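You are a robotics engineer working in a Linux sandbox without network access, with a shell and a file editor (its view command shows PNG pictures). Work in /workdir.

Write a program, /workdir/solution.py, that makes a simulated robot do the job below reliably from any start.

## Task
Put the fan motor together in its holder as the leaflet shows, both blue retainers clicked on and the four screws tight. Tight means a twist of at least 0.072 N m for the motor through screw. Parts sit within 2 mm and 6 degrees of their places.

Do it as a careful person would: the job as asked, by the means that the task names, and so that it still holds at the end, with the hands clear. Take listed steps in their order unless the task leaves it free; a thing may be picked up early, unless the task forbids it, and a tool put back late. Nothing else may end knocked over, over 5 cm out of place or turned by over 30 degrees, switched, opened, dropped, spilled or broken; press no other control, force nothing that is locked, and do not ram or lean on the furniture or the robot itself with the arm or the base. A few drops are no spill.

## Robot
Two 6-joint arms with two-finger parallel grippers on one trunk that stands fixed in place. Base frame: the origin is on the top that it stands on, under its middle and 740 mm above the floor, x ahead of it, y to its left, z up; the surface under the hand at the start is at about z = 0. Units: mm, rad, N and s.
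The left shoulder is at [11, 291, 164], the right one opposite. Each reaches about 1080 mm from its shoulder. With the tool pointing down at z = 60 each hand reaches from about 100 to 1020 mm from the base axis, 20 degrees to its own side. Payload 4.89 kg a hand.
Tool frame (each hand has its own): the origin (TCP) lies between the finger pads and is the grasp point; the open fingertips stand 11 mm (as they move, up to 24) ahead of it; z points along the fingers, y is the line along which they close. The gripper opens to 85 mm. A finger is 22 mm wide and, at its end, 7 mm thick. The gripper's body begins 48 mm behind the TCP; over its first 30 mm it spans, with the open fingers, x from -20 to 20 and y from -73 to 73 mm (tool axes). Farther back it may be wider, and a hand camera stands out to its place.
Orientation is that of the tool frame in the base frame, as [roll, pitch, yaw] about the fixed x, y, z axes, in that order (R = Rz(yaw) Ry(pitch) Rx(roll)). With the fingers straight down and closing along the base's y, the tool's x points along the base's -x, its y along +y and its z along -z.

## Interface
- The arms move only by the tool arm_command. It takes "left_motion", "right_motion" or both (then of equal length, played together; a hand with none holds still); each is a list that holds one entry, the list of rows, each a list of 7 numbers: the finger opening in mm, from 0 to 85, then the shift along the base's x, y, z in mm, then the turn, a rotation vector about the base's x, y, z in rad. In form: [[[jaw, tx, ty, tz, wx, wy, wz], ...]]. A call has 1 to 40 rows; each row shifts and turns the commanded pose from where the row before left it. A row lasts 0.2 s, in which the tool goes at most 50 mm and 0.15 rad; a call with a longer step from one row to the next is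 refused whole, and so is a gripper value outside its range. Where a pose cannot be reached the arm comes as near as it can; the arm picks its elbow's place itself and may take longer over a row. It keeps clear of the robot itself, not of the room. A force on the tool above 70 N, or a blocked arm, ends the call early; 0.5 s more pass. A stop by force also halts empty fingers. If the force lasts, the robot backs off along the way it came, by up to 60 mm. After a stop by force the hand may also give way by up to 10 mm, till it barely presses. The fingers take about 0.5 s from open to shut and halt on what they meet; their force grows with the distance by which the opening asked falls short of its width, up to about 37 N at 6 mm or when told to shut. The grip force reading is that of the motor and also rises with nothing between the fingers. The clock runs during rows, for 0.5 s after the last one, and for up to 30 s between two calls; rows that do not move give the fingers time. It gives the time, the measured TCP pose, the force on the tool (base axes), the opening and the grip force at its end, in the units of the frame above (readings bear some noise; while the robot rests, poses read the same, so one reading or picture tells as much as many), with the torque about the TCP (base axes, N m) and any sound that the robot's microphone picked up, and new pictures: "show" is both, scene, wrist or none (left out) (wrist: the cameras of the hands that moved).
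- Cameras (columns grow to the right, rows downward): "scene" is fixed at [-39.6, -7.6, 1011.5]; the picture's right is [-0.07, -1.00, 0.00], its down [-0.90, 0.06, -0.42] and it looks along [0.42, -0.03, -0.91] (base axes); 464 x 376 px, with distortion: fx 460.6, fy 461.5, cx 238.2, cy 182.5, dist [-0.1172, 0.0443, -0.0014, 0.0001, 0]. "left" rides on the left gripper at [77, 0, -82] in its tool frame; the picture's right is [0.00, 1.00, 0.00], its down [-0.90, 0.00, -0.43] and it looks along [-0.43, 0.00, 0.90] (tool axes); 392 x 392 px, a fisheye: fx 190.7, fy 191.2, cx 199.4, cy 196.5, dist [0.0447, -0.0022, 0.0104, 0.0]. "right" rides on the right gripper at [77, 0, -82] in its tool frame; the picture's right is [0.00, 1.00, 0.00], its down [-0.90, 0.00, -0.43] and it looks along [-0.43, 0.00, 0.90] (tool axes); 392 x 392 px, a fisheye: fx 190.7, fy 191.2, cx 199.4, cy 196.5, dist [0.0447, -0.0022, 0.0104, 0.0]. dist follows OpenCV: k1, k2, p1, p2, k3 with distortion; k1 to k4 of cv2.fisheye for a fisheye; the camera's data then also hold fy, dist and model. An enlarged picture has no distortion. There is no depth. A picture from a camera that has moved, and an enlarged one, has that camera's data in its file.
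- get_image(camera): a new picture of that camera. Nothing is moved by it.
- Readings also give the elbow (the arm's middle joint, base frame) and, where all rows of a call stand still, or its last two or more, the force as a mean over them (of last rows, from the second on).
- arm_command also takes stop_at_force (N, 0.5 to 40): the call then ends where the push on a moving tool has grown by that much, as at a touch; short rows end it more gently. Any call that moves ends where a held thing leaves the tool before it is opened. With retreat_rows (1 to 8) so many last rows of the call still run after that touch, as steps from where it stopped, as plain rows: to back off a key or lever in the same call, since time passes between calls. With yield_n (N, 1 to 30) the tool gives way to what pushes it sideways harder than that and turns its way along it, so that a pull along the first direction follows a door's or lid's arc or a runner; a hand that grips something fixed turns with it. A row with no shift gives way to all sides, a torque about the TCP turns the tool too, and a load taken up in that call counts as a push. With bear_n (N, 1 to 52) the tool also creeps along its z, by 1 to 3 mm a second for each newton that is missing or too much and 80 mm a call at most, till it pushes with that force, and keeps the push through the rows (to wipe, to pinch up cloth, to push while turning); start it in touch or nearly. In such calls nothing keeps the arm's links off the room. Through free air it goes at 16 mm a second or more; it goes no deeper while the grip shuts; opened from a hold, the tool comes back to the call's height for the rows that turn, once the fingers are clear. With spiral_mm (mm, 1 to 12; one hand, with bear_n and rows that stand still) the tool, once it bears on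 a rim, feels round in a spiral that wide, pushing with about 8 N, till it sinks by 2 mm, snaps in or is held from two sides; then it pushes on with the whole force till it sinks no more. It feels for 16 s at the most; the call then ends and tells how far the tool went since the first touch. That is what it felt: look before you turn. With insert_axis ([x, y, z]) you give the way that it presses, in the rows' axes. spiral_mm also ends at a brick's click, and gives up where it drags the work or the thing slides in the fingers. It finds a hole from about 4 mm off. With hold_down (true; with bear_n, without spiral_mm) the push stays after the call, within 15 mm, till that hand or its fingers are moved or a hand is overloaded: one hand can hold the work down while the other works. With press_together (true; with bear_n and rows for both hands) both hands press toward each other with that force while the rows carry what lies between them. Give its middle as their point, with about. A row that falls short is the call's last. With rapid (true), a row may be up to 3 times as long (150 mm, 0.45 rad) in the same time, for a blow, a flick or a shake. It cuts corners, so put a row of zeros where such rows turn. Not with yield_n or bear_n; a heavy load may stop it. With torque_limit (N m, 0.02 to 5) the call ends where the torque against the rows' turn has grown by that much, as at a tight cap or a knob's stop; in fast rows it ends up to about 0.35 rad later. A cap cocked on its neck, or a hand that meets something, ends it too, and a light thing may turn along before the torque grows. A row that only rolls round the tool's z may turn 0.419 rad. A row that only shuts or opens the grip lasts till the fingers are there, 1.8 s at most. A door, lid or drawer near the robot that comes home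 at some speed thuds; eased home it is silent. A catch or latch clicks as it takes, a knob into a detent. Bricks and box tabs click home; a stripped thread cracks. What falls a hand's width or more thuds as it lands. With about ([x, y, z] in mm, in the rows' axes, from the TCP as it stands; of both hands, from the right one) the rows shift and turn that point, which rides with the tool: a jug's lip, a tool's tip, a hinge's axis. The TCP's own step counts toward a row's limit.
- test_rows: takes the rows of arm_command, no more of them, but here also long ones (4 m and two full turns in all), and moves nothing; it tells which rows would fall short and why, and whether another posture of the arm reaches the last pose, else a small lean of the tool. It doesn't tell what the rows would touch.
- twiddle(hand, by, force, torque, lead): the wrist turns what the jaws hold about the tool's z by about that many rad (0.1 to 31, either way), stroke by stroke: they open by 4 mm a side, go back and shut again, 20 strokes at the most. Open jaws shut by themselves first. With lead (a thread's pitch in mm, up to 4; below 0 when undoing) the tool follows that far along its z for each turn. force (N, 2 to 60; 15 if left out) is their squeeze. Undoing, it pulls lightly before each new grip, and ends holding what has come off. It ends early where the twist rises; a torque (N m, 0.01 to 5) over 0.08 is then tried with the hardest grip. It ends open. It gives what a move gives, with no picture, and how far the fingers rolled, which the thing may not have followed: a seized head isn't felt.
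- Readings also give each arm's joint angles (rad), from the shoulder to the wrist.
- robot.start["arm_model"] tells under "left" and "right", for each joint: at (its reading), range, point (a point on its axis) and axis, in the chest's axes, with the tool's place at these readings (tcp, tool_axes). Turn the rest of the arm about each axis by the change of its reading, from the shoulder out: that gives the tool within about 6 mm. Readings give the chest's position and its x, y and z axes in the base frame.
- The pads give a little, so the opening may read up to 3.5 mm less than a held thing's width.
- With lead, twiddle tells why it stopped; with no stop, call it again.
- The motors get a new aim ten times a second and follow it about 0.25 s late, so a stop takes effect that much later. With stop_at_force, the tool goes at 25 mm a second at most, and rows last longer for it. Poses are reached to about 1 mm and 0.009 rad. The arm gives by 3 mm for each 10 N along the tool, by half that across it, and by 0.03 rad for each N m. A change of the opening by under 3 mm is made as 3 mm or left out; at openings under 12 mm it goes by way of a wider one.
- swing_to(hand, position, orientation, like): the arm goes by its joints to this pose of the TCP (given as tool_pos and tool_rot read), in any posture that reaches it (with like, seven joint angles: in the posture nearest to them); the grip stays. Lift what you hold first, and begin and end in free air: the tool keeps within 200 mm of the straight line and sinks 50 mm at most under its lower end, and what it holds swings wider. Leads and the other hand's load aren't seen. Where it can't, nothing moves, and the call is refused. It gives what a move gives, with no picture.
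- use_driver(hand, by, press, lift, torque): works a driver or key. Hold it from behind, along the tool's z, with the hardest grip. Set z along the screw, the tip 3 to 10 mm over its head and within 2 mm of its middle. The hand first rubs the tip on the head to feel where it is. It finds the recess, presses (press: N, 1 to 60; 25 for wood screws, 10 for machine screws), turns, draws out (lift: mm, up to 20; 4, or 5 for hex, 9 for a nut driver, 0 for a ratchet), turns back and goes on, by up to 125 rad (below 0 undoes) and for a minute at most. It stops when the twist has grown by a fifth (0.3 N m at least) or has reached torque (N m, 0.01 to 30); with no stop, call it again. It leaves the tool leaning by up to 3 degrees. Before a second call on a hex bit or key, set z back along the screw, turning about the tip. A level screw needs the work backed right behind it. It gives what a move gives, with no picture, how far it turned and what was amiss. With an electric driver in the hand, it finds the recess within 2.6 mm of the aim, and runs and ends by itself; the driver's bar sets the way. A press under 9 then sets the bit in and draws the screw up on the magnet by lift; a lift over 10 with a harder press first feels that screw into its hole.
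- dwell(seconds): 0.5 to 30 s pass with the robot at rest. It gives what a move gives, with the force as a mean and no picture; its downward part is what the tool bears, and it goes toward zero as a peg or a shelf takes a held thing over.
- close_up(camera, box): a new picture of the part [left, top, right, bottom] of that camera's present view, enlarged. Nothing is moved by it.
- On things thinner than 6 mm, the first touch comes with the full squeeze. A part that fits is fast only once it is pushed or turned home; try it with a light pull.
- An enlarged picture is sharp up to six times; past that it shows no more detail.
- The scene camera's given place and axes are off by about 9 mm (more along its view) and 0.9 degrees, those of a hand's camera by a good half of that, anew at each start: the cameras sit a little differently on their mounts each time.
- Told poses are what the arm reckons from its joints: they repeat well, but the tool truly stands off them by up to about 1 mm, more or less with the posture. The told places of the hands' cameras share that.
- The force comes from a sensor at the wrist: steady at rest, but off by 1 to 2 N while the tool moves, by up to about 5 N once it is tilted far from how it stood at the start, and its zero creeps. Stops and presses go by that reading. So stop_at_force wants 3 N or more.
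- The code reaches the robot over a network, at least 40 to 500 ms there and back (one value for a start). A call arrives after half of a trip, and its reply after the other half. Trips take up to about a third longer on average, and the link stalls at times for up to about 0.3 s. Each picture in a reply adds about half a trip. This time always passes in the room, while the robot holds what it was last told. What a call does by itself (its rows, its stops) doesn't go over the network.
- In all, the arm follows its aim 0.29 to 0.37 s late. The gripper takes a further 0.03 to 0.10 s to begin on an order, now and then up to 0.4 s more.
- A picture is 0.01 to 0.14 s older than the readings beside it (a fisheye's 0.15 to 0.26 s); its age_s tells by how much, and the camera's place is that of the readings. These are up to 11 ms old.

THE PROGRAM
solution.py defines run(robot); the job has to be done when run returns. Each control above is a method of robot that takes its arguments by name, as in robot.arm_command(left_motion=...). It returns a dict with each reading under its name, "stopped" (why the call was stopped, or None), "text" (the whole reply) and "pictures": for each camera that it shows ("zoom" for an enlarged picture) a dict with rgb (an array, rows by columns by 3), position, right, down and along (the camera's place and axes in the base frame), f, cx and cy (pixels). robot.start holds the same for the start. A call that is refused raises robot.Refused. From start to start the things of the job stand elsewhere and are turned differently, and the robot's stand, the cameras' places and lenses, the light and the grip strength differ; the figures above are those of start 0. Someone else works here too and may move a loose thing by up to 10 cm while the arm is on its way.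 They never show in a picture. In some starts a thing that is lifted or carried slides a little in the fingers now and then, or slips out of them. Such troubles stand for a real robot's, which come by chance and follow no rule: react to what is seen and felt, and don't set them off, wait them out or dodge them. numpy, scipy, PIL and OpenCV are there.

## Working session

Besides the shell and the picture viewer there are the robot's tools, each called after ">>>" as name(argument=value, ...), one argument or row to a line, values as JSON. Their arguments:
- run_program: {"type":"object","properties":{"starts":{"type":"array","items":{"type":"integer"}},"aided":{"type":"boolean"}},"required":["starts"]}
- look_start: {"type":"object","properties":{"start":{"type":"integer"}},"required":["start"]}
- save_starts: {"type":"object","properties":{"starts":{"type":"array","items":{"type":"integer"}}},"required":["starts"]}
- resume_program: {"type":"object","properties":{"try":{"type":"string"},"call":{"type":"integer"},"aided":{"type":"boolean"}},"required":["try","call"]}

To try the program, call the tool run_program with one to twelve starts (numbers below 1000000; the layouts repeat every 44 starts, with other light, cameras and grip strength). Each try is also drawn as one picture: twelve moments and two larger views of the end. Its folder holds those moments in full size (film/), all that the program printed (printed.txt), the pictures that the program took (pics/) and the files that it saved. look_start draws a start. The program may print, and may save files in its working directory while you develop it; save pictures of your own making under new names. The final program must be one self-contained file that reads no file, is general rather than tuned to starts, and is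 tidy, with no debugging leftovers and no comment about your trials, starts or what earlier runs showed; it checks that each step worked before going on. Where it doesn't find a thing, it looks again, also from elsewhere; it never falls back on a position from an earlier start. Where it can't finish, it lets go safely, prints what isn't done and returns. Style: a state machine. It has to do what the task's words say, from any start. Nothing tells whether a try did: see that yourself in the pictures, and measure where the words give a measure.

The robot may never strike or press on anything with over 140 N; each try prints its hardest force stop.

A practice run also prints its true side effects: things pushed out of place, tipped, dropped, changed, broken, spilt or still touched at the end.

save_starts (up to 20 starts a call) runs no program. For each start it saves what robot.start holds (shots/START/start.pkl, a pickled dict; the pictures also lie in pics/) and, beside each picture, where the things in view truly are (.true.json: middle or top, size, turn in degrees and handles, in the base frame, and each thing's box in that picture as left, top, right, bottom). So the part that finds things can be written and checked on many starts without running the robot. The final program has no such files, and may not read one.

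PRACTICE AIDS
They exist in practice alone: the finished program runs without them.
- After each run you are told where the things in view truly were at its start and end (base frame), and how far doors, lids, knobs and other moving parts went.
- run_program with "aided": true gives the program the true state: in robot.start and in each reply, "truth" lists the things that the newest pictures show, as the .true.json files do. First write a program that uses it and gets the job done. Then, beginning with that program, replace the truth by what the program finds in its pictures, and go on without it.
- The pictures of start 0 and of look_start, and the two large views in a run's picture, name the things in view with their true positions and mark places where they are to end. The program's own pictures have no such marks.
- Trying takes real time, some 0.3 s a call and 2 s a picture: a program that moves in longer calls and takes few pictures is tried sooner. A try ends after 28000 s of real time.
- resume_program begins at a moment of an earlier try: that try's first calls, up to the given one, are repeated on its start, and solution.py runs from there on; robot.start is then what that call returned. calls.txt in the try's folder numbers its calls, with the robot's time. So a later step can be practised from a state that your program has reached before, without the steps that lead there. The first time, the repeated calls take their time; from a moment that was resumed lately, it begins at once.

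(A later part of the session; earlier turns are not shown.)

```bash
cd /workdir; ls runs | tail -4; W=200 ./lg 038_start38 30 400 | cut -c1-200 | head -60
```

```text
036_start41
036_start42
036_start43
038_start38
  34 2521.6   measure felt ring 0.32 tint [ 0.1   0.28 -0.2 ]
  34 2521.6 sighted felt ring foot [320.99  75.36 105.16] mid [320.96  75.38 110.16] yaw -0.4 tilt 0.4 sc 0.32 miss [ 0.15  1.16 -0.84] | TRUE [320.0, 75.0, 119.0] yaw -30.0 tilt 16 z [109.0, 128.0] d
  42 2538.1   locate felt ring ['0.50 t17 a-94 [320.  74. 119.]', '0.38 t0 a0 [320.  73. 117.]', '0.38 t31 a-139 [321.  74. 121.]']
  42 2538.1 seek felt ring [320.16  73.99  80.  ] -> felt ring foot [320.4   75.85 114.08] mid [320.29  74.41 118.87] yaw -114.4 tilt 16.8 sc 0.50 | TRUE [320.0, 75.0, 119.0] yaw -30.0 tilt 16 z [109.
  42 2538.1 PRINT confirm: the felt ring does not sit in its place
  42 2538.1 == STATE RECOVER 16 felt ring cpu 14
  43 2551.9 == STATE FIND 16 felt ring cpu 14
  69 2573.4 found rotor stand foot [405.53 318.92   0.  ] mid [405.53 318.92  20.  ] yaw -0.0 tilt 0.0 sc 0.98
  69 2573.4 found batten foot [ 303.95 -211.71    0.  ] mid [ 303.95 -211.71    4.5 ] yaw 0.0 tilt 0.0 sc 0.96
  75 2592.9   locate felt ring []
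  75 2592.9 seek felt ring [ 336.09 -213.51   12.  ] -> None | TRUE [320.0, 75.0, 45.0] yaw 77.0 tilt 0 z [40.0, 50.0] d=[  16.09 -288.51  -33.  ]
  81 2600.1   locate felt ring ['0.33 t91 a-91 [ 297. -212.   12.]']
  81 2600.1 seek felt ring [ 294.65 -213.5    12.  ] -> None | TRUE [320.0, 75.0, 45.0] yaw 77.0 tilt 0 z [40.0, 50.0] d=[ -25.35 -288.5   -33.  ]
  87 2608.6   locate felt ring ['0.51 t64 a1 [537. -67.  22.]']
  87 2608.6 seek felt ring [541.08 -69.23  12.9 ] -> felt ring foot [532.52 -67.55  19.3 ] mid [537.   -67.45  21.53] yaw 2.0 tilt 63.5 sc 0.51 | TRUE [320.0, 75.0, 45.0] yaw 77.0 tilt 0 z [40.0, 50.0
  87 2608.6 found felt ring foot [532.52 -67.55  19.3 ] mid [537.   -67.45  21.53] yaw 2.0 tilt 63.5 sc 0.51
  87 2608.6 == STATE PICK 16 felt ring cpu 25
  87 2608.6 == STATE NUDGE 16 felt ring cpu 25
 102 2679.9   locate felt ring ['0.50 t60 a2 [544. -55.  12.]']
 102 2679.9 seek felt ring [520.16 -26.8   21.53] -> None | TRUE [320.0, 75.0, 45.0] yaw 77.0 tilt 0 z [40.0, 50.0] d=[ 200.16 -101.8   -23.47]
 102 2679.9 == STATE FIND 16 felt ring cpu 56
 108 2698.0   locate felt ring ['0.61 t63 a1 [538. -68.  25.]', '0.24 t40 a-3 [533. -57.  17.]']
 108 2698.0 seek felt ring [541.08 -69.23  12.9 ] -> felt ring foot [533.35 -67.66  22.54] mid [537.81 -67.58  24.79] yaw 1.6 tilt 63.2 sc 0.61 | TRUE [320.0, 75.0, 45.0] yaw 77.0 tilt 0 z [40.0, 50.0
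 108 2698.0 found felt ring foot [533.35 -67.66  22.54] mid [537.81 -67.58  24.79] yaw 1.6 tilt 63.2 sc 0.61
 108 2698.0 == STATE PICK 16 felt ring cpu 66
 108 2698.0 == STATE NUDGE 16 felt ring cpu 67
 125 2747.3   locate felt ring ['0.50 t60 a1 [549. -59.   9.]', '0.28 t44 a3 [537. -36.  14.]']
 125 2747.3 seek felt ring [520.2  -25.08  24.79] -> None | TRUE [320.0, 75.0, 45.0] yaw 77.0 tilt 0 z [40.0, 50.0] d=[ 200.2  -100.08  -20.21]
 125 2747.3 == STATE FIND 16 felt ring cpu 75
 131 2765.8   locate felt ring ['0.54 t62 a1 [543. -56.  19.]']
 131 2765.8 seek felt ring [541.08 -69.23  12.9 ] -> felt ring foot [538.79 -56.14  16.39] mid [543.2  -56.03  18.74] yaw 0.6 tilt 62.0 sc 0.54 | TRUE [320.0, 75.0, 45.0] yaw 77.0 tilt 0 z [40.0, 50.0
 131 2765.8 found felt ring foot [538.79 -56.14  16.39] mid [543.2  -56.03  18.74] yaw 0.6 tilt 62.0 sc 0.54
 131 2765.8 == STATE PICK 16 felt ring cpu 86
 131 2765.8 == STATE NUDGE 16 felt ring cpu 86
 146 2832.8   locate felt ring []
 146 2832.8 seek felt ring [ 543.2  -166.03   18.74] -> None | TRUE [320.0, 75.0, 45.0] yaw 77.0 tilt 0 z [40.0, 50.0] d=[ 223.2  -241.03  -26.26]
 146 2832.8 == STATE FIND 16 felt ring cpu 272
 152 2849.5   locate felt ring ['0.24 t46 a-0 [542. -71.  11.]', '0.22 t90 a-88 [551. -75.  22.]']
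 152 2849.5 seek felt ring [541.08 -69.23  12.9 ] -> None | TRUE [320.0, 75.0, 45.0] yaw 77.0 tilt 0 z [40.0, 50.0] d=[ 221.08 -144.23  -32.1 ]
 158 2858.2   locate felt ring ['0.12 t90 a24 [ 398. -361.   12.]']
 158 2858.2 seek felt ring [ 411.83 -351.25   12.  ] -> None | TRUE [320.0, 75.0, 45.0] yaw 77.0 tilt 0 z [40.0, 50.0] d=[  91.83 -426.25  -33.  ]
 236 2973.1   locate felt ring ['0.11 t57 a162 [ 432. -339.   24.]']
 236 2973.1 seek felt ring [ 427.68 -346.73   12.  ] -> None | TRUE [320.0, 75.0, 45.0] yaw 77.0 tilt 0 z [40.0, 50.0] d=[ 107.68 -421.73  -33.  ]
 242 2980.8   locate felt ring ['0.38 t91 a-91 [ 272. -212.   12.]', '0.21 t37 a89 [ 271. -214.    9.]', '0.21 t64 a-99 [ 271. -209.    9.]']
 242 2980.8 seek felt ring [ 276.39 -214.46   12.  ] -> None | TRUE [320.0, 75.0, 45.0] yaw 77.0 tilt 0 z [40.0, 50.0] d=[ -43.61 -289.46  -33.  ]
 258 3006.3   locate felt ring ['0.52 t16 a-93 [320.  74. 119.]', '0.40 t0 a0 [319.  73. 121.]', '0.38 t0 a0 [321.  73. 117.]']
 258 3006.3 seek felt ring [320.16  73.99  80.  ] -> felt ring foot [320.56  75.72 113.79] mid [320.49  74.35 118.59] yaw -113.9 tilt 15.9 sc 0.52 | TRUE [320.0, 75.0, 119.0] yaw -30.0 tilt 16 z [109.
 258 3006.3 found felt ring foot [320.56  75.72 113.79] mid [320.49  74.35 118.59] yaw -113.9 tilt 15.9 sc 0.52
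 258 3006.3 == STATE PICK 16 felt ring cpu 324
 260 3024.6 grasp left [320.16  67.39 142.99] [87.24 15.94] held [-0.    0.   30.37] 
 261 3024.6   measure felt ring 0.65 tint [ 0.12  0.31 -0.06]
 264 3028.1   locate felt ring ['0.63 t16 a-89 [321.  75. 118.]', '0.40 t0 a0 [321.  74. 116.]', '0.39 t0 a0 [321.  74. 116.]']
 264 3028.1 examined felt ring foot [320.61  76.41 113.48] mid [320.62  75.03 118.28] yaw -90.9 tilt 16.0 sc 0.52 | TRUE [320.0, 75.0, 119.0] yaw -30.0 tilt 16 z [109.0, 128.0] d=[ 0.62  0.03 -0.72]
 266 3032.3 grasp left [320.7   68.02 142.66] [90.61 16.04] held [ 0.    0.   30.37] 
 271 3042.0 load left in tool [-0.12 -0.39 30.59] felt ring foot [320.18  76.45 180.52] mid [320.17  75.08 185.33] yaw 90.5 tilt 15.9 sc 0.74 | TRUE [320.0, 76.0, 185.0] yaw -31.0 tilt 15 z [177.0, 19
 271 3042.0 == STATE PLACE 16 felt ring cpu 326
 274 3045.6 load left in tool [-0.38 -0.25 30.54] felt ring foot [321.58  73.72 178.96] mid [321.55  73.72 183.96] yaw 89.6 tilt 0.4 sc 0.70 | TRUE [321.0, 74.0, 184.0] yaw -32.0 tilt 2 z [179.0, 190.
 277 3055.0 lowered foot [320.88  74.78 107.56] home [320.81  74.22 106.  ]
 279 3058.7 == STATE CONFIRM 16 felt ring cpu 326
 286 3072.8   measure felt ring 0.62 tint [ 0.15  0.34 -1.21]
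```

```bash
cd /workdir && ls && wc -l src/*.py && cat build.sh && cat src/e_bench.py
```

```text
__pycache__
build.sh
dev
lg
pics
runs
shots
solution.py
src
start0
t.png
t2.png
tile.py
  176 src/a_geometry.py
  183 src/b_vision.py
  356 src/c_things.py
  282 src/d_hands.py
  591 src/e_bench.py
  284 src/f_job.py
 1872 total
#!/bin/sh
cd /workdir
case "$1" in
final) cat src/[a-z]_*.py > solution.py;;
"") cat src/[a-z]_*.py dev/tail.py > solution.py;;
*) cat src/[a-z]_*.py dev/tail.py $(for k in "$@"; do echo dev/$k.py; done) > solution.py;;
esac
python -m py_compile solution.py && wc -l solution.py


# ---------------------------------------------------------------- the bench

LEANS = np.radians([0, 15, -15, 30, -30, 45, -45])
OFFSETS = (0, 4, -4, 7, -7, 8.3, -8.3)    # of a part from the middle of the pads
AROUND = [radius * np.array([np.cos(a), np.sin(a), 0])
          for radius, n in ((1.1, 6), (2.2, 10)) for a in np.arange(n) * 2 * PI / n]
# Rounds of looking at the table: the hand (1: left, -1: right), its x and y, and its yaw.
ROUNDS = [[(1, 400, 285, 0.0), (-1, 400, -285, 0.0), (-1, 400, 0, 0.0)],
          [(1, 350, 330, 0.6), (1, 350, 60, -0.6), (-1, 350, -330, -0.6), (-1, 350, -60, 0.6)],
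          [(1, 440, 240, -1.6), (1, 300, 40, 1.6), (-1, 440, -240, 1.6), (-1, 300, -40, -1.6)],
          [(1, 400, 450, 0.3), (-1, 400, -450, -0.3)]]
TILES = grid([-250, -75, 100], [-95, 95])
CELLS = grid([-50, 50], [-50, 50])


@dataclass(eq=False)
class Grasp:
    """The tool's pose round a thing, and the pose that the thing then has in the tool's frame.
    From a grasp that isn't direct the thing can only be put aside."""
    cost: float
    tool: np.ndarray
    held: np.ndarray
    direct: bool
    hand: Hand = None

    def __lt__(self, other):
        return self.cost < other.cost


def resting(kind, held):
    """The pose of the likeliest rest in which a thing that is held so can be set down, if any."""
    angle = np.arccos(np.clip(-held[2, 2], -1, 1))
    return next((posed(z * UP, 0, tilt) for tilt, z in kind.rests[:2]
                 if abs(angle - tilt) < 1.1 and (tilt or not kind.head)), None)


def ways_to_take(thing):
    """All grasps that suit the thing as it lies, whatever stands round it."""
    kind, grip, axis = thing.kind, thing.kind.grip, thing.pose[:3, 2]
    first = yaw_of(thing.pose) if thing.upright else np.arctan2(axis[1], axis[0])
    tip, closed = fingertip(grip.width), finger_balls(grip.width)
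    rest = PI / 2 if tilt_of(thing.pose) > 2.2 else kind.rests[0][0]    # overturned, it goes by its rim
    costs = {rest + lean: 25 + 10 * abs(lean) for lean in LEANS if not thing.seated}
    costs.update({angle: 2 * n for n, angle in enumerate(grip.angles)})
    for angle, height, offset, lift in itertools.product(costs, grip.heights, OFFSETS, (0, 0.3, 0.6)):
        direct = angle in grip.angles
        depth = grip.depth + (0 if direct else grip.deeper)
        anchor, side = apply(thing.pose, height * UP), np.outer(np.linspace(grip.beyond, -depth, 20), UP)
        floor = anchor[2] - depth if thing.upright else 0.7
        for yaw in first + np.arange(0, 2 * PI - 0.01, grip.yaw_step):
            ahead, left = np.array([[np.cos(yaw), np.sin(yaw), 0], [-np.sin(yaw), np.cos(yaw), 0]])
            lean = wrap(angle - np.arctan2(axis @ ahead, axis[2]))
            if abs(axis @ left) > 0.13 or abs(lean) > 1.1:
                continue
            tool = tool_pose(anchor, yaw, lean) @ posed([offset, 0, depth - tip])
            tool = shifted(tool, (max(floor - lowest(carried(closed, tool)), 0) + lift * depth) * UP)
            held = posed((anchor - tool[:3, 3]) @ tool[:3, :3] * [1, 0, 1], 0, angle - PI)
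            x, _, z = apply(held, side).T
            inside = np.minimum(11 - np.abs(x), tip - z)    # how far the line of touch is within the pads
            bite, spin = np.mean(inside > -0.01), first - yaw if kind.period else 0
            aside, held = abs(held[0, 3]), held @ posed(-height * UP, spin)
            drop = -lowest(carried(closed, resting(kind, held) @ inverse(held))) if grip.deeper else 0
            firm = bite * (depth + grip.beyond) > 0.35 * grip.depth + grip.beyond and inside.max() > 2
            if firm and drop < 3.5:
                cost = (costs[angle] + 0.8 * aside + 12 * (1 - bite) + 2 * max(drop, 0)
                        + 10 * max(3 - inside.max(), 0) + 8 * abs(wrap(spin, PI / 2))
                        + 1.5 * grip.heights.index(height) + 20 * abs(axis @ left))
                yield Grasp(cost, tool, held, direct)


def ways_to_right(thing):
    """All grasps across the flats of a toppled part from which it can be set down upright or,
    if it is overturned, on its side."""
    grip = thing.kind.grip
    middle, tip, closed = grip.heights[0] * UP, fingertip(grip.width), finger_balls(grip.width)
    rest = PI / 2 if tilt_of(thing.pose) > 1.8 else 0.0
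    for spin, lean, offset, depth in itertools.product(
            np.arange(4) * PI / 2, np.radians(range(-60, 46, 15)), OFFSETS, (grip.depth, 12, 7)):
        pose = thing.pose @ posed(0.0, spin)
        tool = tool_pose(apply(pose, middle), yaw_and_lean(pose)[0], lean) @ posed([offset, 0, depth - tip])
        held = inverse(tool) @ pose
        x, _, z = apply(held, middle + np.outer([0.5, -0.5], [0, grip.width, 0])).T
        inside = np.minimum(11 - np.abs(x), tip - z).min()    # how far both flats are within the pads
        last = posed(0.0, 0, rest) @ inverse(held)
        last_lean = abs(yaw_and_lean(last)[1])
        if abs(pose[2, 1]) < 0.45 and inside > 2 and last_lean < 0.85 and lowest(carried(closed, tool)) > 0.7:
            drop = 0 if rest else max(-lowest(carried(closed, last)), 0)
            yield Grasp(45 - 2 * inside + 10 * (abs(lean) + last_lean) + drop, tool, held, False)


def column(balls, pose):
    """What the balls sweep on their way down to pose."""
    return np.vstack([carried(balls, shifted(pose, z * UP)) for z in (0, 10, 25, 45, 70)])


def alike(pose, other, distance):
    return norm((pose - other)[:3, 3]) < distance and norm((pose - other)[:3, :3]) < 0.1


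class Bench:
    """Both hands and all that is known of the table. While one hand works the other is parked."""

    def __init__(self, robot):
        self.hands = {1: Hand(robot, "left"), -1: Hand(robot, "right")}
        self.room = [Thing(POST, posed([-40, 0, 0]))]
        self.room += [Thing(ARM_BASE, posed(at(hand.base, 0))) for hand in self.hands.values()]
        self.things = []     # what stands or lies about
        self.stack = []      # what has been put in its place
        self.ghosts = []     # what wasn't there at a closer look
        self.refused = []    # grasps that could not be made
        self.moved = []      # what has been put aside within this step
        self.tiles = {}      # the pictures of each round
        self.origin = None   # where the held thing was taken from

    def known(self, kind):
        return [thing for thing in self.things if thing.kind.name == kind.name]

    @property
    def obstacles(self):
        return self.things + self.stack

    def ceiling(self, point):
        """The height of what stands near point."""
        plumb = np.linspace(at(point, 0), at(point, 200), 21)
        return max([thing.top for thing in self.obstacles
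                    if thing.kind is not LEAFLET and thing.distance(plumb).min() < 45], default=0)

    # -- moving

    def leeway(self, hand, poses, balls):
        """How far the arm keeps from itself, the other arm and the room at the poses, and its links
        from the things. balls fill its gripper."""
        postures = [hand.posture(pose) for pose in poses]
        if None in postures:
            return -np.inf
        ends = [np.vstack([carried(balls, pose), p.lower[-2:]]) for pose, p in zip(poses, postures)]
        links = np.vstack([posture.lower for posture in postures])
        whole = np.vstack([links, *ends])
        return min(*(apart(end, posture.upper) for end, posture in zip(ends, postures)),
                   apart(whole, self.hands[-hand.outward].parked), gap(whole, self.room),
                   gap(links, self.obstacles) - 10)

    def clear(self, hand, poses, leeway, margin):
        balls = hand.balls()
        swept = np.vstack([carried(balls, pose) for pose in poses])
        return gap(swept, self.obstacles) > margin and self.leeway(hand, poses, balls) >= leeway

    def routes(self, hand, goal):
        """Lists of corners that lead up, across and down to goal, clear of all that is known:
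        straight, in a bow away from the robot, or by a place where the wrist has room to turn."""
        start, balls = hand.pose, hand.balls()
        if not self.clear(hand, [goal], 0, 0.5):
            return
        leeway = min(8, *(self.leeway(hand, [pose], balls) - 2 for pose in (start, goal)))
        leeway = max(leeway, -12)
        rises = [next((rise for rise in range(0, 400, 20)
                       if not self.clear(hand, [shifted(pose, (rise + 20) * UP)], leeway, 0)), 400)
                 for pose in (start, goal)]
        for bow in (0, 90, 180, None):
            for level in min(start[2, 3], goal[2, 3]) + 20 * np.arange(12) ** 1.3:
                up, over = (shifted(pose, np.clip(level - pose[2, 3], 0, rise) * UP)
                            for pose, rise in zip((start, goal), rises))
                a, b = hand.coordinates(up), hand.coordinates(over)
                x, y, _, yaw, lean = (a + b) / 2
                vias = ([tool_pose([340, 100 * hand.outward, level], *v[3:]) for v in (a, b)] if bow is None
                        else [tool_pose([x + bow, y, level], yaw, lean)])
                path = hand.path([up, *vias, over], 20)[1:]
                headroom = min(lowest(carried(balls, pose)) for pose in path)
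                if headroom > 45 and self.clear(hand, path, leeway, 14):
                    yield [up, *vias, over, goal]
                    break

    def travel(self, hand, goal, depth=0.0):
        """Takes the hand to goal if it can get there and sink by depth; returns whether it did."""
        for corners in self.routes(hand, goal):
            if goal is not hand.park:
                self.park(self.hands[-hand.outward])
            objection = hand.objection(corners + [shifted(goal, -depth * UP)])
            if not objection:
                hand.move(*corners)
                return True
            if "no clear posture" in objection:
                break
        return False

    def park(self, hand):
        return alike(hand.pose, hand.park, 10) or self.travel(hand, hand.park)

    def effort(self, hand, tool, balls):
        """The hand's effort at the pose; it grows as the arm's leeway there and above shrinks."""
        leeway = self.leeway(hand, [shifted(tool, z * UP) for z in (0, 40, 80)], balls)
        return hand.effort(tool) + max(30 - leeway, 0) / 3 if leeway > 2 else np.inf

    # -- finding things

    def missing(self, wanted):
        return [kind for kind in dict.fromkeys(wanted) if len(self.known(kind)) < wanted.count(kind)]

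    def hidden(self, point, eye, margin=-0.5):
        return gap(balls_at(np.linspace(point, eye, 120), margin), self.obstacles + self.room) < 0

    def credible(self, thing, eye):
        """Whether the thing is no known ghost, and neither inside nor behind another thing.
        On the motor's axis parts do sit round one another."""
        threaded = self.stack and thing.bottom > 33 and norm((thing.middle - self.stack[0].middle)[:2]) < 8
        return (threaded or not self.hidden(thing.middle, eye)) and not any(
            ghost.kind is thing.kind and norm(ghost.middle - thing.middle) < 10 for ghost in self.ghosts)

    def add(self, thing):
        self.things.append(thing)
        if thing.kind is HOLDER:
            self.room[3:] = [Thing(WALL, thing.pose @ wall) for wall in WALLS]
        if thing.kind in SEATS:
            self.stock(thing)

    def stock(self, stand):
        """Expects a thing in each of the stand's seats."""
        kind, seats = SEATS[stand.kind]
        self.things += [Thing(kind, stand.pose @ seat) for seat in seats]

    def seek(self, kind, point, half, floors):
        """Looks twice, from above all things, for one of the kind near point; None if there is none."""
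        x, y = np.clip(point[:2], (280, -330), (450, 330))
        hand, pictures = self.hands[1 if y > 0 else -1], []
        hand.jaw = 0.0
        posts = [tool_pose([x + ahead, y + aside, 275], 0)
                 for ahead, aside in ((0, -50), (0, 50), (0, -130), (0, 130), (90, -50), (90, 50))]
        for post in sorted(posts, key=lambda post: self.hidden(point, (post @ hand.lens_pose)[:3, 3], 8)):
            if len(pictures) < 2 and self.travel(hand, post):
                pictures.append(hand.look(point, kind.span + half + 5))
        return next((thing for thing in locate(pictures, kind, point, half, floors)
                     if thing.score > (0.45 if thing.kind is kind else 0.5)
                     and any(self.credible(thing, picture.eye) for picture in pictures)), None)

    def seek_on(self, fixture, kind):
        """Looks for one of the kind on or against the fixture."""
        floors = np.arange(0, self.ceiling(fixture.middle) + 10, 20)
        return self.seek(kind, at(fixture.middle, floors[-1] / 2), 55, floors)

    def recognise(self, tiles, wanted):
        """Adds what the tiles (picture, centre) show of the wanted things, usual rests first.
        What is doubtful gets a closer look."""
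        for usual, kind in itertools.product((True, False), [HOLDER, *FIXTURES, *LOOSE]):
            rests = kind.rests[:kind.usual] if usual else kind.rests[kind.usual:]
            rests, tries = [rest for rest in rests if not askew(kind, rest[0])], 3
            if kind not in self.missing(wanted) or not rests:
                continue
            found = [(thing, picture) for picture, centre in tiles for cell in CELLS
                     for thing in spot(picture, kind, centre + cell, 50, rests, 1 + (kind.span < 25))]
            for thing, picture in sorted(found, key=lambda pair: -pair[0].score):
                if (tries and thing.score > 0.35 and kind in self.missing(wanted)
                        and self.credible(thing, picture.eye)):
                    sure = kind is HOLDER or usual and thing.score > 0.65 and kind is not DRIVER_STAND
                    if seen := thing if sure else self.seek(kind, thing.middle, 15, [0]):
                        self.add(seen)
                    else:
                        self.ghosts.append(thing)
                        tries -= 1

    def search(self, wanted):
        """Looks over the table, from ever new places, till all wanted things are known."""
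        for n, posts in enumerate(ROUNDS):
            if not self.missing(wanted):
                return
            if n not in self.tiles:
                self.tiles[n] = []
                for side, x, y, yaw in posts:
                    hand = self.hands[side]
                    hand.jaw = 0.0
< truncated lines 301-352 >
...tures, kind, thing.pose, 8, looseness(kind, thing.pose))
        if afresh and not thing.seated and (best.score < 0.7 or not thing.upright):
            back = shifted(hand.pose, -100 * at(hand.pose[:3, 2], 0))    # leaning fingers would hide it
            if any(self.travel(hand, shifted(back, side * back[:3, 1])) for side in (70, -70)):
                pictures.append(hand.look(point, kind.span + 12))
                found = locate(pictures, kind, point, 10, [max(thing.bottom, 0)])
                best = found[0] if found and found[0].score > 0.4 else best
        if best.score < 0.4:
            self.things.remove(thing)
            self.ghosts.append(thing)
            raise Trouble(f"the {kind.name} is no longer where it was seen")
        thing.kind, thing.pose = best.kind, best.pose

    # -- taking and leaving things

    def grasps(self, thing):
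        """The grasps that keep clear of the other things, cheapest first."""
        grip = thing.kind.grip
        near = [other for other in self.obstacles
                if other is not thing and other.distance(thing.middle) < 350]
        opened = gripper_balls(grip.width + grip.spare)
        balls = np.vstack([opened, finger_balls(grip.width)])
        heap = sorted(ways_to_take(thing) if grip.angles else ways_to_right(thing))
        while heap:
            grasp = heapq.heappop(heap)
            if grasp.hand:
                if not any(other.hand is grasp.hand and alike(other.tool, grasp.tool, 12)
                           for other in self.refused):
                    yield grasp
                continue
            swept = column(opened, grasp.tool)
            if gap(swept, [thing]) < 0.5 or lowest(swept) < -3:
                continue
            room = min(gap(column(balls, grasp.tool), near), 12)
            for hand in self.hands.values():
                effort = self.effort(hand, grasp.tool, balls) if room > 0.5 else np.inf
                if effort < np.inf:
                    cost = grasp.cost + effort + 30 / (1 + room) - 30 / 13
                    heapq.heappush(heap, replace(grasp, cost=cost, hand=hand))

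    def choose(self, kind):
        """The thing of the kind that is easiest to take, else a part that lies next to one, else None.
        One that has fallen on the work comes first."""
        wanted = [thing for thing in self.known(kind) if thing.bottom > 25] or self.known(kind)
        neighbours = [thing for thing in self.things
                      if thing.kind in LOOSE and thing.kind is not kind and not thing.seated
                      and thing not in self.moved
                      and any(thing.distance(other.middle) < kind.span + 40 for other in wanted)]
        for things in (wanted, neighbours):
            costs = [next((grasp.cost for grasp in self.grasps(thing)), np.inf) for thing in things]
            if min(costs, default=np.inf) < np.inf:
                return things[np.argmin(costs)]
        self.refused = []
        return None

    def approach(self, thing):
        """Brings a hand above the best grasp that it can reach, and returns that."""
        grip = thing.kind.grip
        hover = max(thing.top + 25, self.ceiling(thing.middle) + 20 if thing.bottom > 25 else 60)
        for grasp in self.grasps(thing):
            height = hover - lowest(carried(finger_balls(grip.width), grasp.tool))
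            grasp.hand.jaw = min(grip.width + grip.spare, 85)
            self.refused.append(grasp)
            if self.travel(grasp.hand, shifted(grasp.tool, height * UP), height):
                return self.refused.pop()
        raise Trouble(f"neither hand can get at the {thing.kind.name}")

    def aim_at(self, thing):
        """Approaches and examines the thing till the hand stands right above its grasp."""
        grasp = self.approach(thing)
        for afresh in (True, False, False):
            before = grasp
            self.examine(grasp.hand, thing, afresh)
            grasp = self.approach(thing)
            if grasp.hand is before.hand and alike(grasp.tool, before.tool, 5):
                break
        return grasp

    def take(self, thing, grasp):
        hand, kind, grip = grasp.hand, thing.kind, thing.kind.grip
        hover, goal = hand.pose[2, 3], grasp.tool[:3, 3]
        above = goal + (grip.depth + 6) * UP
        self.refused.append(grasp)
        if hand.feel(above - hand.pose[:3, 3], 5, 5):
            raise Trouble(f"the fingers met something above the {kind.name}")
        hand.settle(above, tolerance=0.7)
        low = lowest(carried(finger_balls(grip.width), grasp.tool)) < 1.5    # then they feel for the table
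        hand.feel(goal - 2.5 * low * UP - hand.pose[:3, 3], 4, 0.8 if low else 1.5)
        if hand.pose[2, 3] > goal[2] + 2:
            raise Trouble(f"the fingers met something at the {kind.name}")
        self.refused = []
        hand.grip(grip.squeeze if grasp.direct else 0.94 * grip.squeeze)
        if not hand.spans(kind):
            raise Trouble(f"the fingers did not close on the {kind.name}")
        miss = (goal - hand.pose[:3, 3]) @ grasp.tool[:3, :3]
        hand.load = Thing(kind, shifted(grasp.held, miss * [1, 0, 1]))
        self.tiles, self.origin = {}, grasp.tool @ grasp.held
        try:
            hand.slide((hover - hand.pose[2, 3]) * UP, 10)
            hand.check_load()
        finally:
            if hand.load:
                self.things.remove(thing)

    def draw_near(self, hand, tool):
        """Carries the load low over the table to just short of that pose, so that it can't fall far."""
        way = at((hand.pose - tool)[:2, 3], 0)
        near = shifted(tool, 140 * unit(way))
        sink = lowest(carried(hand.balls(), near)) - max(hand.bottom, 55)
        near = shifted(near, -sink * UP)
        rise = [near, shifted(near, sink * UP)]
        if norm(way) > 170 and sink > 30 and self.clear(hand, hand.path(rise, 20), 8, 14):
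            self.travel(hand, near)

    def bring(self, hand, poses, height, exactly=True):
        """Brings the held thing to height above that of the poses which suits the arm best."""
        def tool_for(pose):
            return shifted(pose, (height - pose[2, 3]) * UP) @ inverse(hand.load.pose)

        efforts = [self.effort(hand, pose @ inverse(hand.load.pose), hand.balls()) for pose in poses]
        for pose in (poses[n] for n in np.argsort(efforts) if efforts[n] < np.inf):
            self.draw_near(hand, tool_for(pose))
            if self.travel(hand, tool_for(pose), height - pose[2, 3]):
                if exactly:
                    hand.check_load()
                    hand.move(tool_for(pose))
                return pose
        raise Trouble(f"the {hand.load.kind.name} can't be brought to its place")

    def lower(self, hand, entry, home):
        """Feels the held thing's foot down from entry to home, trying round about where it sticks."""
        foot, height = hand.load.pose[:3, 3], entry[2] + 2.5
        slack = 5 if hand.load.kind.height > 100 else 1.8
        hand.settle(at(entry, hand.foot[2]), foot, 1.0)
        if hand.feel(at(entry, height + 2) - hand.foot, 5, 4):
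            height = hand.foot[2] + 2.5
        offset, centre, deepest, around = np.zeros(3), np.zeros(3), np.inf, iter(())
        while offset is not None:
            share = np.clip((entry[2] - height) / (entry[2] - home[2]), 0, 1)
            hand.settle(at(entry + share * (home - entry), height) + centre + offset, foot)
            hand.feel(home + centre + offset - 1.5 * UP - hand.foot, 5, 1.3)
            if hand.foot[2] < home[2] + slack:
                return
            if hand.foot[2] < deepest - 2:
                centre, deepest, around = centre + offset, hand.foot[2], iter(AROUND)
            height, offset = hand.foot[2] + 2.5, next(around, None)
            hand.slide(2.5 * UP)
        raise Trouble(f"the {hand.load.kind.name} does not go into its place")

    def let_go(self, hand):
        """Opens the fingers and lifts them clear."""
        thing = Thing(hand.load.kind, hand.pose @ hand.load.pose)
        hand.load = None
        hand.grip(thing.kind.grip.width + thing.kind.grip.spare)
        hand.slide((max(self.ceiling(thing.middle), thing.top, 40) + 20 - hand.tips) * UP)

    def set_down(self, hand):
        """Lowers the held thing till it rests on whatever is under it, and lets go."""
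        if not hand.feel(min(15 - hand.bottom, 0) * UP, 5, 4):
            hand.feel(-(hand.tips + 4) * UP, 4, 1.5)
        self.let_go(hand)

    def withdraw(self, hand):
        """Lifts the hand clear of what stands round it; unless it has a load, it first opens."""
        rise = max(self.ceiling(hand.foot if hand.load else hand.pose[:3, 3]), 40) + 20 - hand.bottom
        if rise > 0:
            if not hand.load:
                hand.grip(hand.opening + 8)
            hand.slide(rise * UP)

    def free_places(self, hand, rest):
        """Poses with room round them in which the held thing can be left, each with the grasp
        that takes it again."""
        kind = hand.load.kind
        spots = grid(range(160, 461, 20), range(-260, 261, 20), [0])
        spots = spots[[min(norm((spot - h.base)[:2]) for h in self.hands.values()) > 290 for spot in spots]]
        lying = [posed(0.0, yaw) @ rest for yaw in np.arange(8) * PI / 4]
        poses = [shifted(pose, at(spot - Thing(kind, pose).middle, 0)) for spot in spots for pose in lying]
        axes = np.array([apply(pose, np.linspace([0, 0, 0], kind.height * UP, 7)) for pose in poses])
        rooms = np.min([thing.distance(axes).min(1) for thing in self.obstacles], 0) - kind.radius
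        costs = np.linalg.norm(axes[:, 3] - hand.foot, axis=1) / 50 - np.minimum(rooms, 50)
        usual = tilt_of(rest) < kind.rests[0][0] + 0.1
        opened = gripper_balls(kind.grip.width + kind.grip.spare)
        for pose in (poses[n] for n in np.argsort(costs)[:150] if rooms[n] > 10):
            tool = pose @ inverse(hand.load.pose)
            if gap(column(opened, tool), self.obstacles) > 8 and self.effort(hand, tool, hand.balls()) < 10:
                grasp = next(self.grasps(Thing(form(kind, tilt_of(pose)), pose)), None)
                if grasp and (grasp.direct or not usual):
                    yield grasp, pose

    def put_aside(self, hand):
        """Lays the held thing on a free spot; one that is held on end goes back into its hole."""
        kind = hand.load.kind
        rest = resting(kind, hand.load.pose)
        if rest is None:
            poses, height = [self.origin], self.ceiling(self.origin[:3, 3]) + 15
        else:
            places = sorted(itertools.islice(self.free_places(hand, rest), 12), key=lambda pair: pair[0])
            poses, height = [pose for _, pose in places[:5]], rest[2, 3] + 55
        pose = self.bring(hand, poses, height, exactly=False)
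        self.set_down(hand)
        self.things.append(Thing(form(kind, tilt_of(pose)), pose))
        self.moved.append(self.things[-1])

    def empty(self, hand):
        """Shuts the fingers; whatever has stuck between them is left on a free spot. There they
        loosen and slide down along it, so that it does not stay hooked on one of them."""
        for _ in range(3):
            hand.grip(0)
            if hand.opening < 2.5:
                return
            grip = Grip(hand.opening, (31,), 14, spare=85 - hand.opening)
            hand.load = Thing(replace(STATOR, name="stuck thing", grip=grip), posed([0, 0, 65], 0, PI))
            try:
                places = itertools.islice(self.free_places(hand, np.eye(4)), 5)
                self.bring(hand, [pose for _, pose in places], 55, exactly=False)
            finally:
                hand.load, self.tiles = None, {}
            for opening in (0, grip.width + 4):
                hand.grip(opening)
                hand.feel(-(hand.tips + 4) * UP, 4, 2)
            hand.grip(85)
            hand.slide((80 - hand.tips) * UP, 10)
        raise Trouble(f"something stays between the {hand.side} hand's fingers")

    def pushes(self, thing):
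        """Poses of the shut fingers behind a thing, each with a shift after which it can be taken."""
        balls, body = gripper_balls(0), apply(thing.pose, thing.kind.points)
        flat = thing.pose if thing.upright or thing.kind.head else posed(at(thing.middle, 0))
        heights = max(thing.bottom, 0) + 1.5, thing.top - 4
        limits = {other: min(other.distance(body).min() - 1.5, 3) for other in self.obstacles + self.room}
        for length, heading in itertools.product((30, 60, 100, 140), np.arange(16) * PI / 8):
            ahead, left = turn(heading * UP).T[:2]
            track = np.vstack([body + way * ahead for way in range(10, length + 21, 10)])
            ends = (Thing(thing.kind, shifted(flat, (length + more) * ahead)) for more in (-6, 10))
            if (any(other.distance(track).min() < limit for other, limit in limits.items())
                    or not all(any(self.grasps(end)) for end in ends)):
                continue
            backs = ((thing.middle - body) @ ahead).max() + np.array([12, 19])
            for height, back, aside, lean, spin in itertools.product(
                    heights, backs, (0, 5, -5), LEANS, np.arange(4) * PI / 2):
                fingers = carried(finger_balls(0), tool_pose(0.0, heading + spin, lean))
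                tips = fingers[fingers[:, 2] < lowest(fingers) + 3, :3].mean(0)
                place = at(thing.middle - back * ahead + aside * left - tips, height - lowest(fingers))
                tool = tool_pose(place, heading + spin, lean)
                free = next((way for way in range(0, int(back), 2)
                             if gap(carried(balls, shifted(tool, way * ahead)), [thing]) < 0), 0)
                shift = (free + length) * ahead
                swept = np.vstack([column(balls, shifted(tool, k * shift)) for k in np.linspace(0, 1, 6)])
                if (free and lowest(swept) > 0 and gap(column(balls, tool), [thing]) > 1
                        and gap(swept, self.obstacles) > 1):
                    yield tool, shift

    def nudge(self, thing):
        """Pushes a thing that no hand can take out into the open, and looks where it then lies."""
        rise, balls = max(thing.top + 25, 60), gripper_balls(0)
        self.things.remove(thing)
        for tool, shift in self.pushes(thing):
            for hand in self.hands.values():
                hand.jaw = 0.0
                if (max(self.effort(hand, pose, balls) for pose in (tool, shifted(tool, shift))) < np.inf
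                        and self.travel(hand, shifted(tool, rise * UP), rise)):
                    if not hand.feel(-rise * UP, 5, 3):
                        hand.feel(shift, 8, 3)
                    hand.slide(rise * UP)
                    seen = self.seek(thing.kind, thing.middle + shift, 35, [0])
                    self.things += [seen] if seen else []
                    return
        raise Trouble(f"neither hand can get at the {thing.kind.name}")
```

```bash
cd /workdir && cat src/f_job.py
```

```text
# ---------------------------------------------------------------- the job

@dataclass
class Step:
    """A part, the thing on whose axis it goes, the height of its foot when home and where it first
    meets the others, how far it is left to slide down by itself, and the hole that it goes into."""
    kind: Kind
    on: Kind
    foot: float
    entry: float
    slide: float = 0.0
    hole: tuple = (0.0, 0.0)


STEPS = [
    Step(REAR_SHIELD, HOLDER, 30, 35),
    Step(BUSH, REAR_SHIELD, 40, 45),
    Step(FELT, REAR_SHIELD, 40, 52),
    Step(RETAINER, REAR_SHIELD, 46, 49),
    Step(WASHER, REAR_SHIELD, 54.5, 57),
    Step(STATOR, REAR_SHIELD, 49, 60),
    Step(ROTOR, REAR_SHIELD, 8, 58),
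    Step(SLEEVE, REAR_SHIELD, 81, 164, slide=10),
    Step(WASHER, REAR_SHIELD, 91, 164, slide=4),
    Step(FRONT_SHIELD, STATOR, 76, 144),
    *(Step(SCREW, FRONT_SHIELD, 57, 100.3, hole=hole) for hole in HOLES),
    Step(DRIVER, DRIVER_STAND, 6, 70),
    Step(BUSH, FRONT_SHIELD, 106, 164),
    Step(FELT, FRONT_SHIELD, 106, 118),
    Step(RETAINER, FRONT_SHIELD, 112, 157),
]
SHAFT_ENTRY = 140    # a part that meets the others higher than this goes over the shaft
TIGHT_HEAD = 104     # the height of a screw's head when it is driven home
SCREW_DROP = 12      # leaning fingers can't take a screw all the way down
TORQUE = 0.1
PRESSES = {FELT: (17.5, 6), RETAINER: (12, 50)}    # the fingers' opening and their force
PROUD = {SCREW: 4, RETAINER: 4, FELT: 13}          # how much too high they may stand until driven home
PATIENCE = 16        # setbacks borne within one step

State = Enum("State", "SURVEY FIND PICK NUDGE PUT_ASIDE TIGHTEN PLACE PRESS CONFIRM RECOVER FINISH")


class Job:
    """The state machine: each state is a method that does its work and returns the next state."""

    def __init__(self, robot):
        self.robot, self.bench = robot, Bench(robot)
        self.hand = self.bench.hands[-1]    # the one that worked last
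        self.done, self.setbacks, self.surveyed = 0, 0, False
        self.offered = False    # whether the present part has been brought to its place
        self.retry = False      # whether the held part gets another try before it is put aside
        self.unpressed = None   # the ring that lies on its seat and waits to be pressed home
        self.pressed = False
        self.shaft_top, self.tight = None, []

    def run(self):
        state = State.SURVEY
        while state:
            self.setbacks += state in (State.NUDGE, State.PUT_ASIDE, State.RECOVER)
            if self.setbacks > PATIENCE:
                state = State.FINISH
            try:
                state = getattr(self, state.name.lower())()
            except (Trouble, self.robot.Refused) as trouble:
                print(f"{state.name.lower()}: {trouble}")
                state = None if state is State.FINISH else State.RECOVER

    @property
    def step(self):
        return STEPS[self.done]

    @property
    def wanted(self):
        return FIXTURES + [step.kind for step in STEPS[self.done:]]

    @property
    def use(self):
        """The state that follows once the present step's thing is in the hand."""
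        return State.TIGHTEN if self.step.kind is DRIVER else State.PLACE

    def fitted(self, kind):
        return [thing for thing in self.bench.obstacles if thing.kind is kind][-1]

    @property
    def home(self):
        """The pose in which the present step's part is to end."""
        base = self.fitted(self.step.on).pose
        return posed(at(apply(base, [*self.step.hole, 0]), self.step.foot), yaw_of(base))

    def sight(self, kind, pose):
        """The part near pose in the stack, measured from two sides."""
        height = max(self.bench.ceiling(pose[:3, 3]), Thing(kind, pose).top) + 45
        pictures = self.bench.view(self.hand, Thing(kind, pose), height)
        thing = measure(pictures, kind, pose, 1.5 + 0.03 * kind.height,
                        (1.5, 1.5, 2, 0.02, 0.02, 0.03 * bool(kind.period)))
        if kind is WASHER and all(p.tint(kind.shape, thing.pose)[0] < kind.tint[0][0] for p in pictures):
            thing.score = 0.0    # what isn't red is the retainer's rim, which is of its size
        return thing

    def sits(self, thing, score=0.48):
        """Whether the thing was seen that well, and in the present step's place. The shaft has
        some play, and what is yet to be pressed or screwed down may stand higher."""
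        if not thing or thing.score < score or tilt_of(thing.pose) > 0.09:
            return False
        kind, miss = thing.kind, thing.middle - Thing(thing.kind, self.home).middle
        aside = 2 + 0.03 * kind.height + (self.step.entry > SHAFT_ENTRY)
        higher = 2 if self.pressed else PROUD.get(kind, 2)
        return norm(miss[:2]) < aside and -2 < miss[2] < higher

    def survey(self):
        bench = self.bench
        bench.search([HOLDER])
        if not bench.known(HOLDER):
            raise Trouble("the holder is nowhere to be seen")
        pictures = {hand: [] for hand in bench.hands.values()}
        bench.calibrate(pictures, 240)
        bench.find_leaflet()
        bench.search(self.wanted)
        for kind in bench.missing([LEAFLET, *SEATS]):
            raise Trouble(f"the {kind.name} is nowhere to be seen")
        bench.calibrate(pictures, 115)
        self.surveyed = True
        return State.FIND

    def find(self):
        if self.done == len(STEPS):
            return State.FINISH
        bench, kind = self.bench, self.step.kind
        if kind in bench.missing(self.wanted):
            bench.search(self.wanted)
        for fixture in [thing for thing in bench.things if thing.kind in (HOLDER, *FIXTURES)]:
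            if kind in bench.missing(self.wanted) and (thing := bench.seek_on(fixture, kind)):
                bench.add(thing)
        if not bench.known(kind):
            for stand in (stand for stand, (held, _) in SEATS.items() if held is kind):
                bench.stock(self.fitted(stand))
            self.setbacks += PATIENCE // 4    # each place has been looked at already
            raise Trouble(f"no {kind.name} is to be seen")
        if self.step.entry > SHAFT_ENTRY:
            rotor = self.sight(ROTOR, posed(at(self.home[:3, 3], 8)))
            top = apply(rotor.pose, [0, 0, ROTOR.height])
            self.shaft_top = top if rotor.score > 0.45 else self.home[:3, 3]
        return State.PICK

    def pick(self):
        bench = self.bench
        thing = bench.choose(self.step.kind)
        if not thing:
            return State.NUDGE
        grasp = bench.aim_at(thing)
        self.hand, self.retry = grasp.hand, grasp.direct and thing.kind is self.step.kind
        bench.take(thing, grasp)
        return self.use if self.retry else State.PUT_ASIDE

    def nudge(self):
        thing = self.bench.known(self.step.kind)[-1]
        if thing.seated:
            raise Trouble(f"neither hand can get at the {thing.kind.name}")
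        self.bench.nudge(thing)
        return State.FIND

    def put_aside(self):
        self.bench.put_aside(self.hand)
        self.bench.empty(self.hand)
        return State.PICK

    def tighten(self):
        bench, hand = self.bench, self.hand
        screws = [thing for thing in bench.stack if thing.kind is SCREW and thing not in self.tight]
        if not screws:
            return State.PLACE
        head, height = apply(screws[0].pose, [0, 0, SCREW.height]), bench.ceiling(screws[0].middle) + 15
        bench.bring(hand, [posed(head, hand.coordinates(hand.pose)[3])], height)
        tip = hand.load.pose[:3, 3]
        if hand.feel(head + 9 * UP - hand.foot, 5, 5):
            raise Trouble("the driver met something above the screw")
        hand.settle(head + 6 * UP, tip)
        stopped = hand.note(self.robot.use_driver(hand=hand.side, by=100, press=10, lift=4, torque=TORQUE))
        depth = hand.foot[2]
        hand.slide((height - depth) * UP, 10)
        if "twist" not in stopped or depth > TIGHT_HEAD + 2:
            raise Trouble(f"the screw did not come tight: {stopped}")
        self.tight.append(screws[0])
        self.retry = True
        return State.TIGHTEN

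    def place(self):
        bench, hand, step, home = self.bench, self.hand, self.step, self.home
        slanted = tilt_of(hand.load.pose) < PI - 0.3
        if slanted:
            yaws = np.arange(16) * PI / 8
        elif step.kind is SCREW:
            yaws = np.arctan2(step.hole[1], step.hole[0]) + PI + np.array([0, 0.3, -0.3])
        else:
            yaws = [-PI / 2] if step.kind is DRIVER else np.arange(4) * PI / 2
        end = home[:3, 3] + (SCREW_DROP if slanted and step.kind is SCREW else step.slide) * UP
        poses = [posed(end, yaw_of(home) + yaw) for yaw in yaws]
        if slanted:
            opened = gripper_balls(step.kind.grip.width + step.kind.grip.spare)
            poses = [pose for pose in poses
                     if gap(column(opened, pose @ inverse(hand.load.pose)), bench.stack) > 0.5]
        self.offered = True
        bench.bring(hand, poses, bench.ceiling(end) + 15)
        bench.lower(hand, at(self.shaft_top if step.entry > SHAFT_ENTRY else end, step.entry), end)
        bench.let_go(hand)
        return State.CONFIRM

    def press(self):
        """Presses on the ring with the fingers a little apart, the shaft between them."""
        hand, kind, top = self.hand, self.step.kind, at(self.home[:3, 3], self.unpressed.top)
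        opening, force = PRESSES[kind]
        hand.heard = ""
        hand.grip(opening)
        tips = [0, 0, fingertip(hand.opening)]
        hand.settle(at(top, hand.tips), tips)
        if hand.feel(top + 4 * UP - apply(hand.pose, tips), 5, 4):
            raise Trouble(f"the fingers met something above the {kind.name}")
        hand.settle(top + 2 * UP, tips)
        free, way = hand.push, 0
        try:
            while "snap" not in hand.heard and hand.push < free + force and way < 30:
                hand.slide(-2 * UP)
                way += 2
        finally:
            deep = kind is FELT or hand.tips < self.step.foot + kind.height - 0.5
            self.pressed = "snap" in hand.heard or deep and hand.push > free + force
        hand.jaw = opening + 4.0
        hand.slide(way * UP, 5)
        self.bench.withdraw(hand)
        if not self.pressed:
            raise Trouble(f"the {kind.name} did not go home")
        return State.CONFIRM

    def confirm(self):
        """Looks for the part in its place, else round the holder, else all over the table.
        A faint sight of it in its place counts only if it is nowhere else."""
        bench, kind = self.bench, self.step.kind
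        thing = sighted = self.sight(kind, self.home @ posed(0.0, -PI / 2 * (kind is DRIVER)))
        if not self.sits(thing):
            thing = bench.seek_on(self.fitted(HOLDER), kind)
        if not thing and self.sits(sighted, 0.38):
            bench.search(self.wanted)
            thing = sighted if kind in bench.missing(self.wanted) else None
        if not self.sits(thing, 0.38):
            bench.things += [thing] if thing and thing.score > 0.52 else []
            self.offered = self.pressed = False
            raise Trouble(f"the {kind.name} does not sit in its place")
        if kind in PRESSES and not self.pressed:
            self.unpressed = thing
            return State.PRESS
        bench.stack.append(thing)
        bench.moved = []
        self.done, self.setbacks, self.offered, self.pressed = self.done + 1, 0, False, False
        return State.FIND

    def recover(self):
        """Gets the hand clear and takes the step up again from as far as it has come."""
        self.bench.tiles = {}
        self.bench.withdraw(self.hand)
        if not self.surveyed:
            return State.SURVEY
        if not self.hand.load:
            self.bench.empty(self.hand)
            return State.CONFIRM if self.offered else State.FIND
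        if self.retry:
            self.retry = False
            return self.use
        self.offered = False
        return State.PUT_ASIDE

    def finish(self):
        for step in STEPS[self.done:]:
            print(f"not done: {step.kind.name}")
        self.bench.withdraw(self.hand)
        if self.hand.load:
            self.bench.put_aside(self.hand)
        for hand in self.bench.hands.values():
            self.bench.park(hand)


def run(robot):
    Job(robot).run()
```

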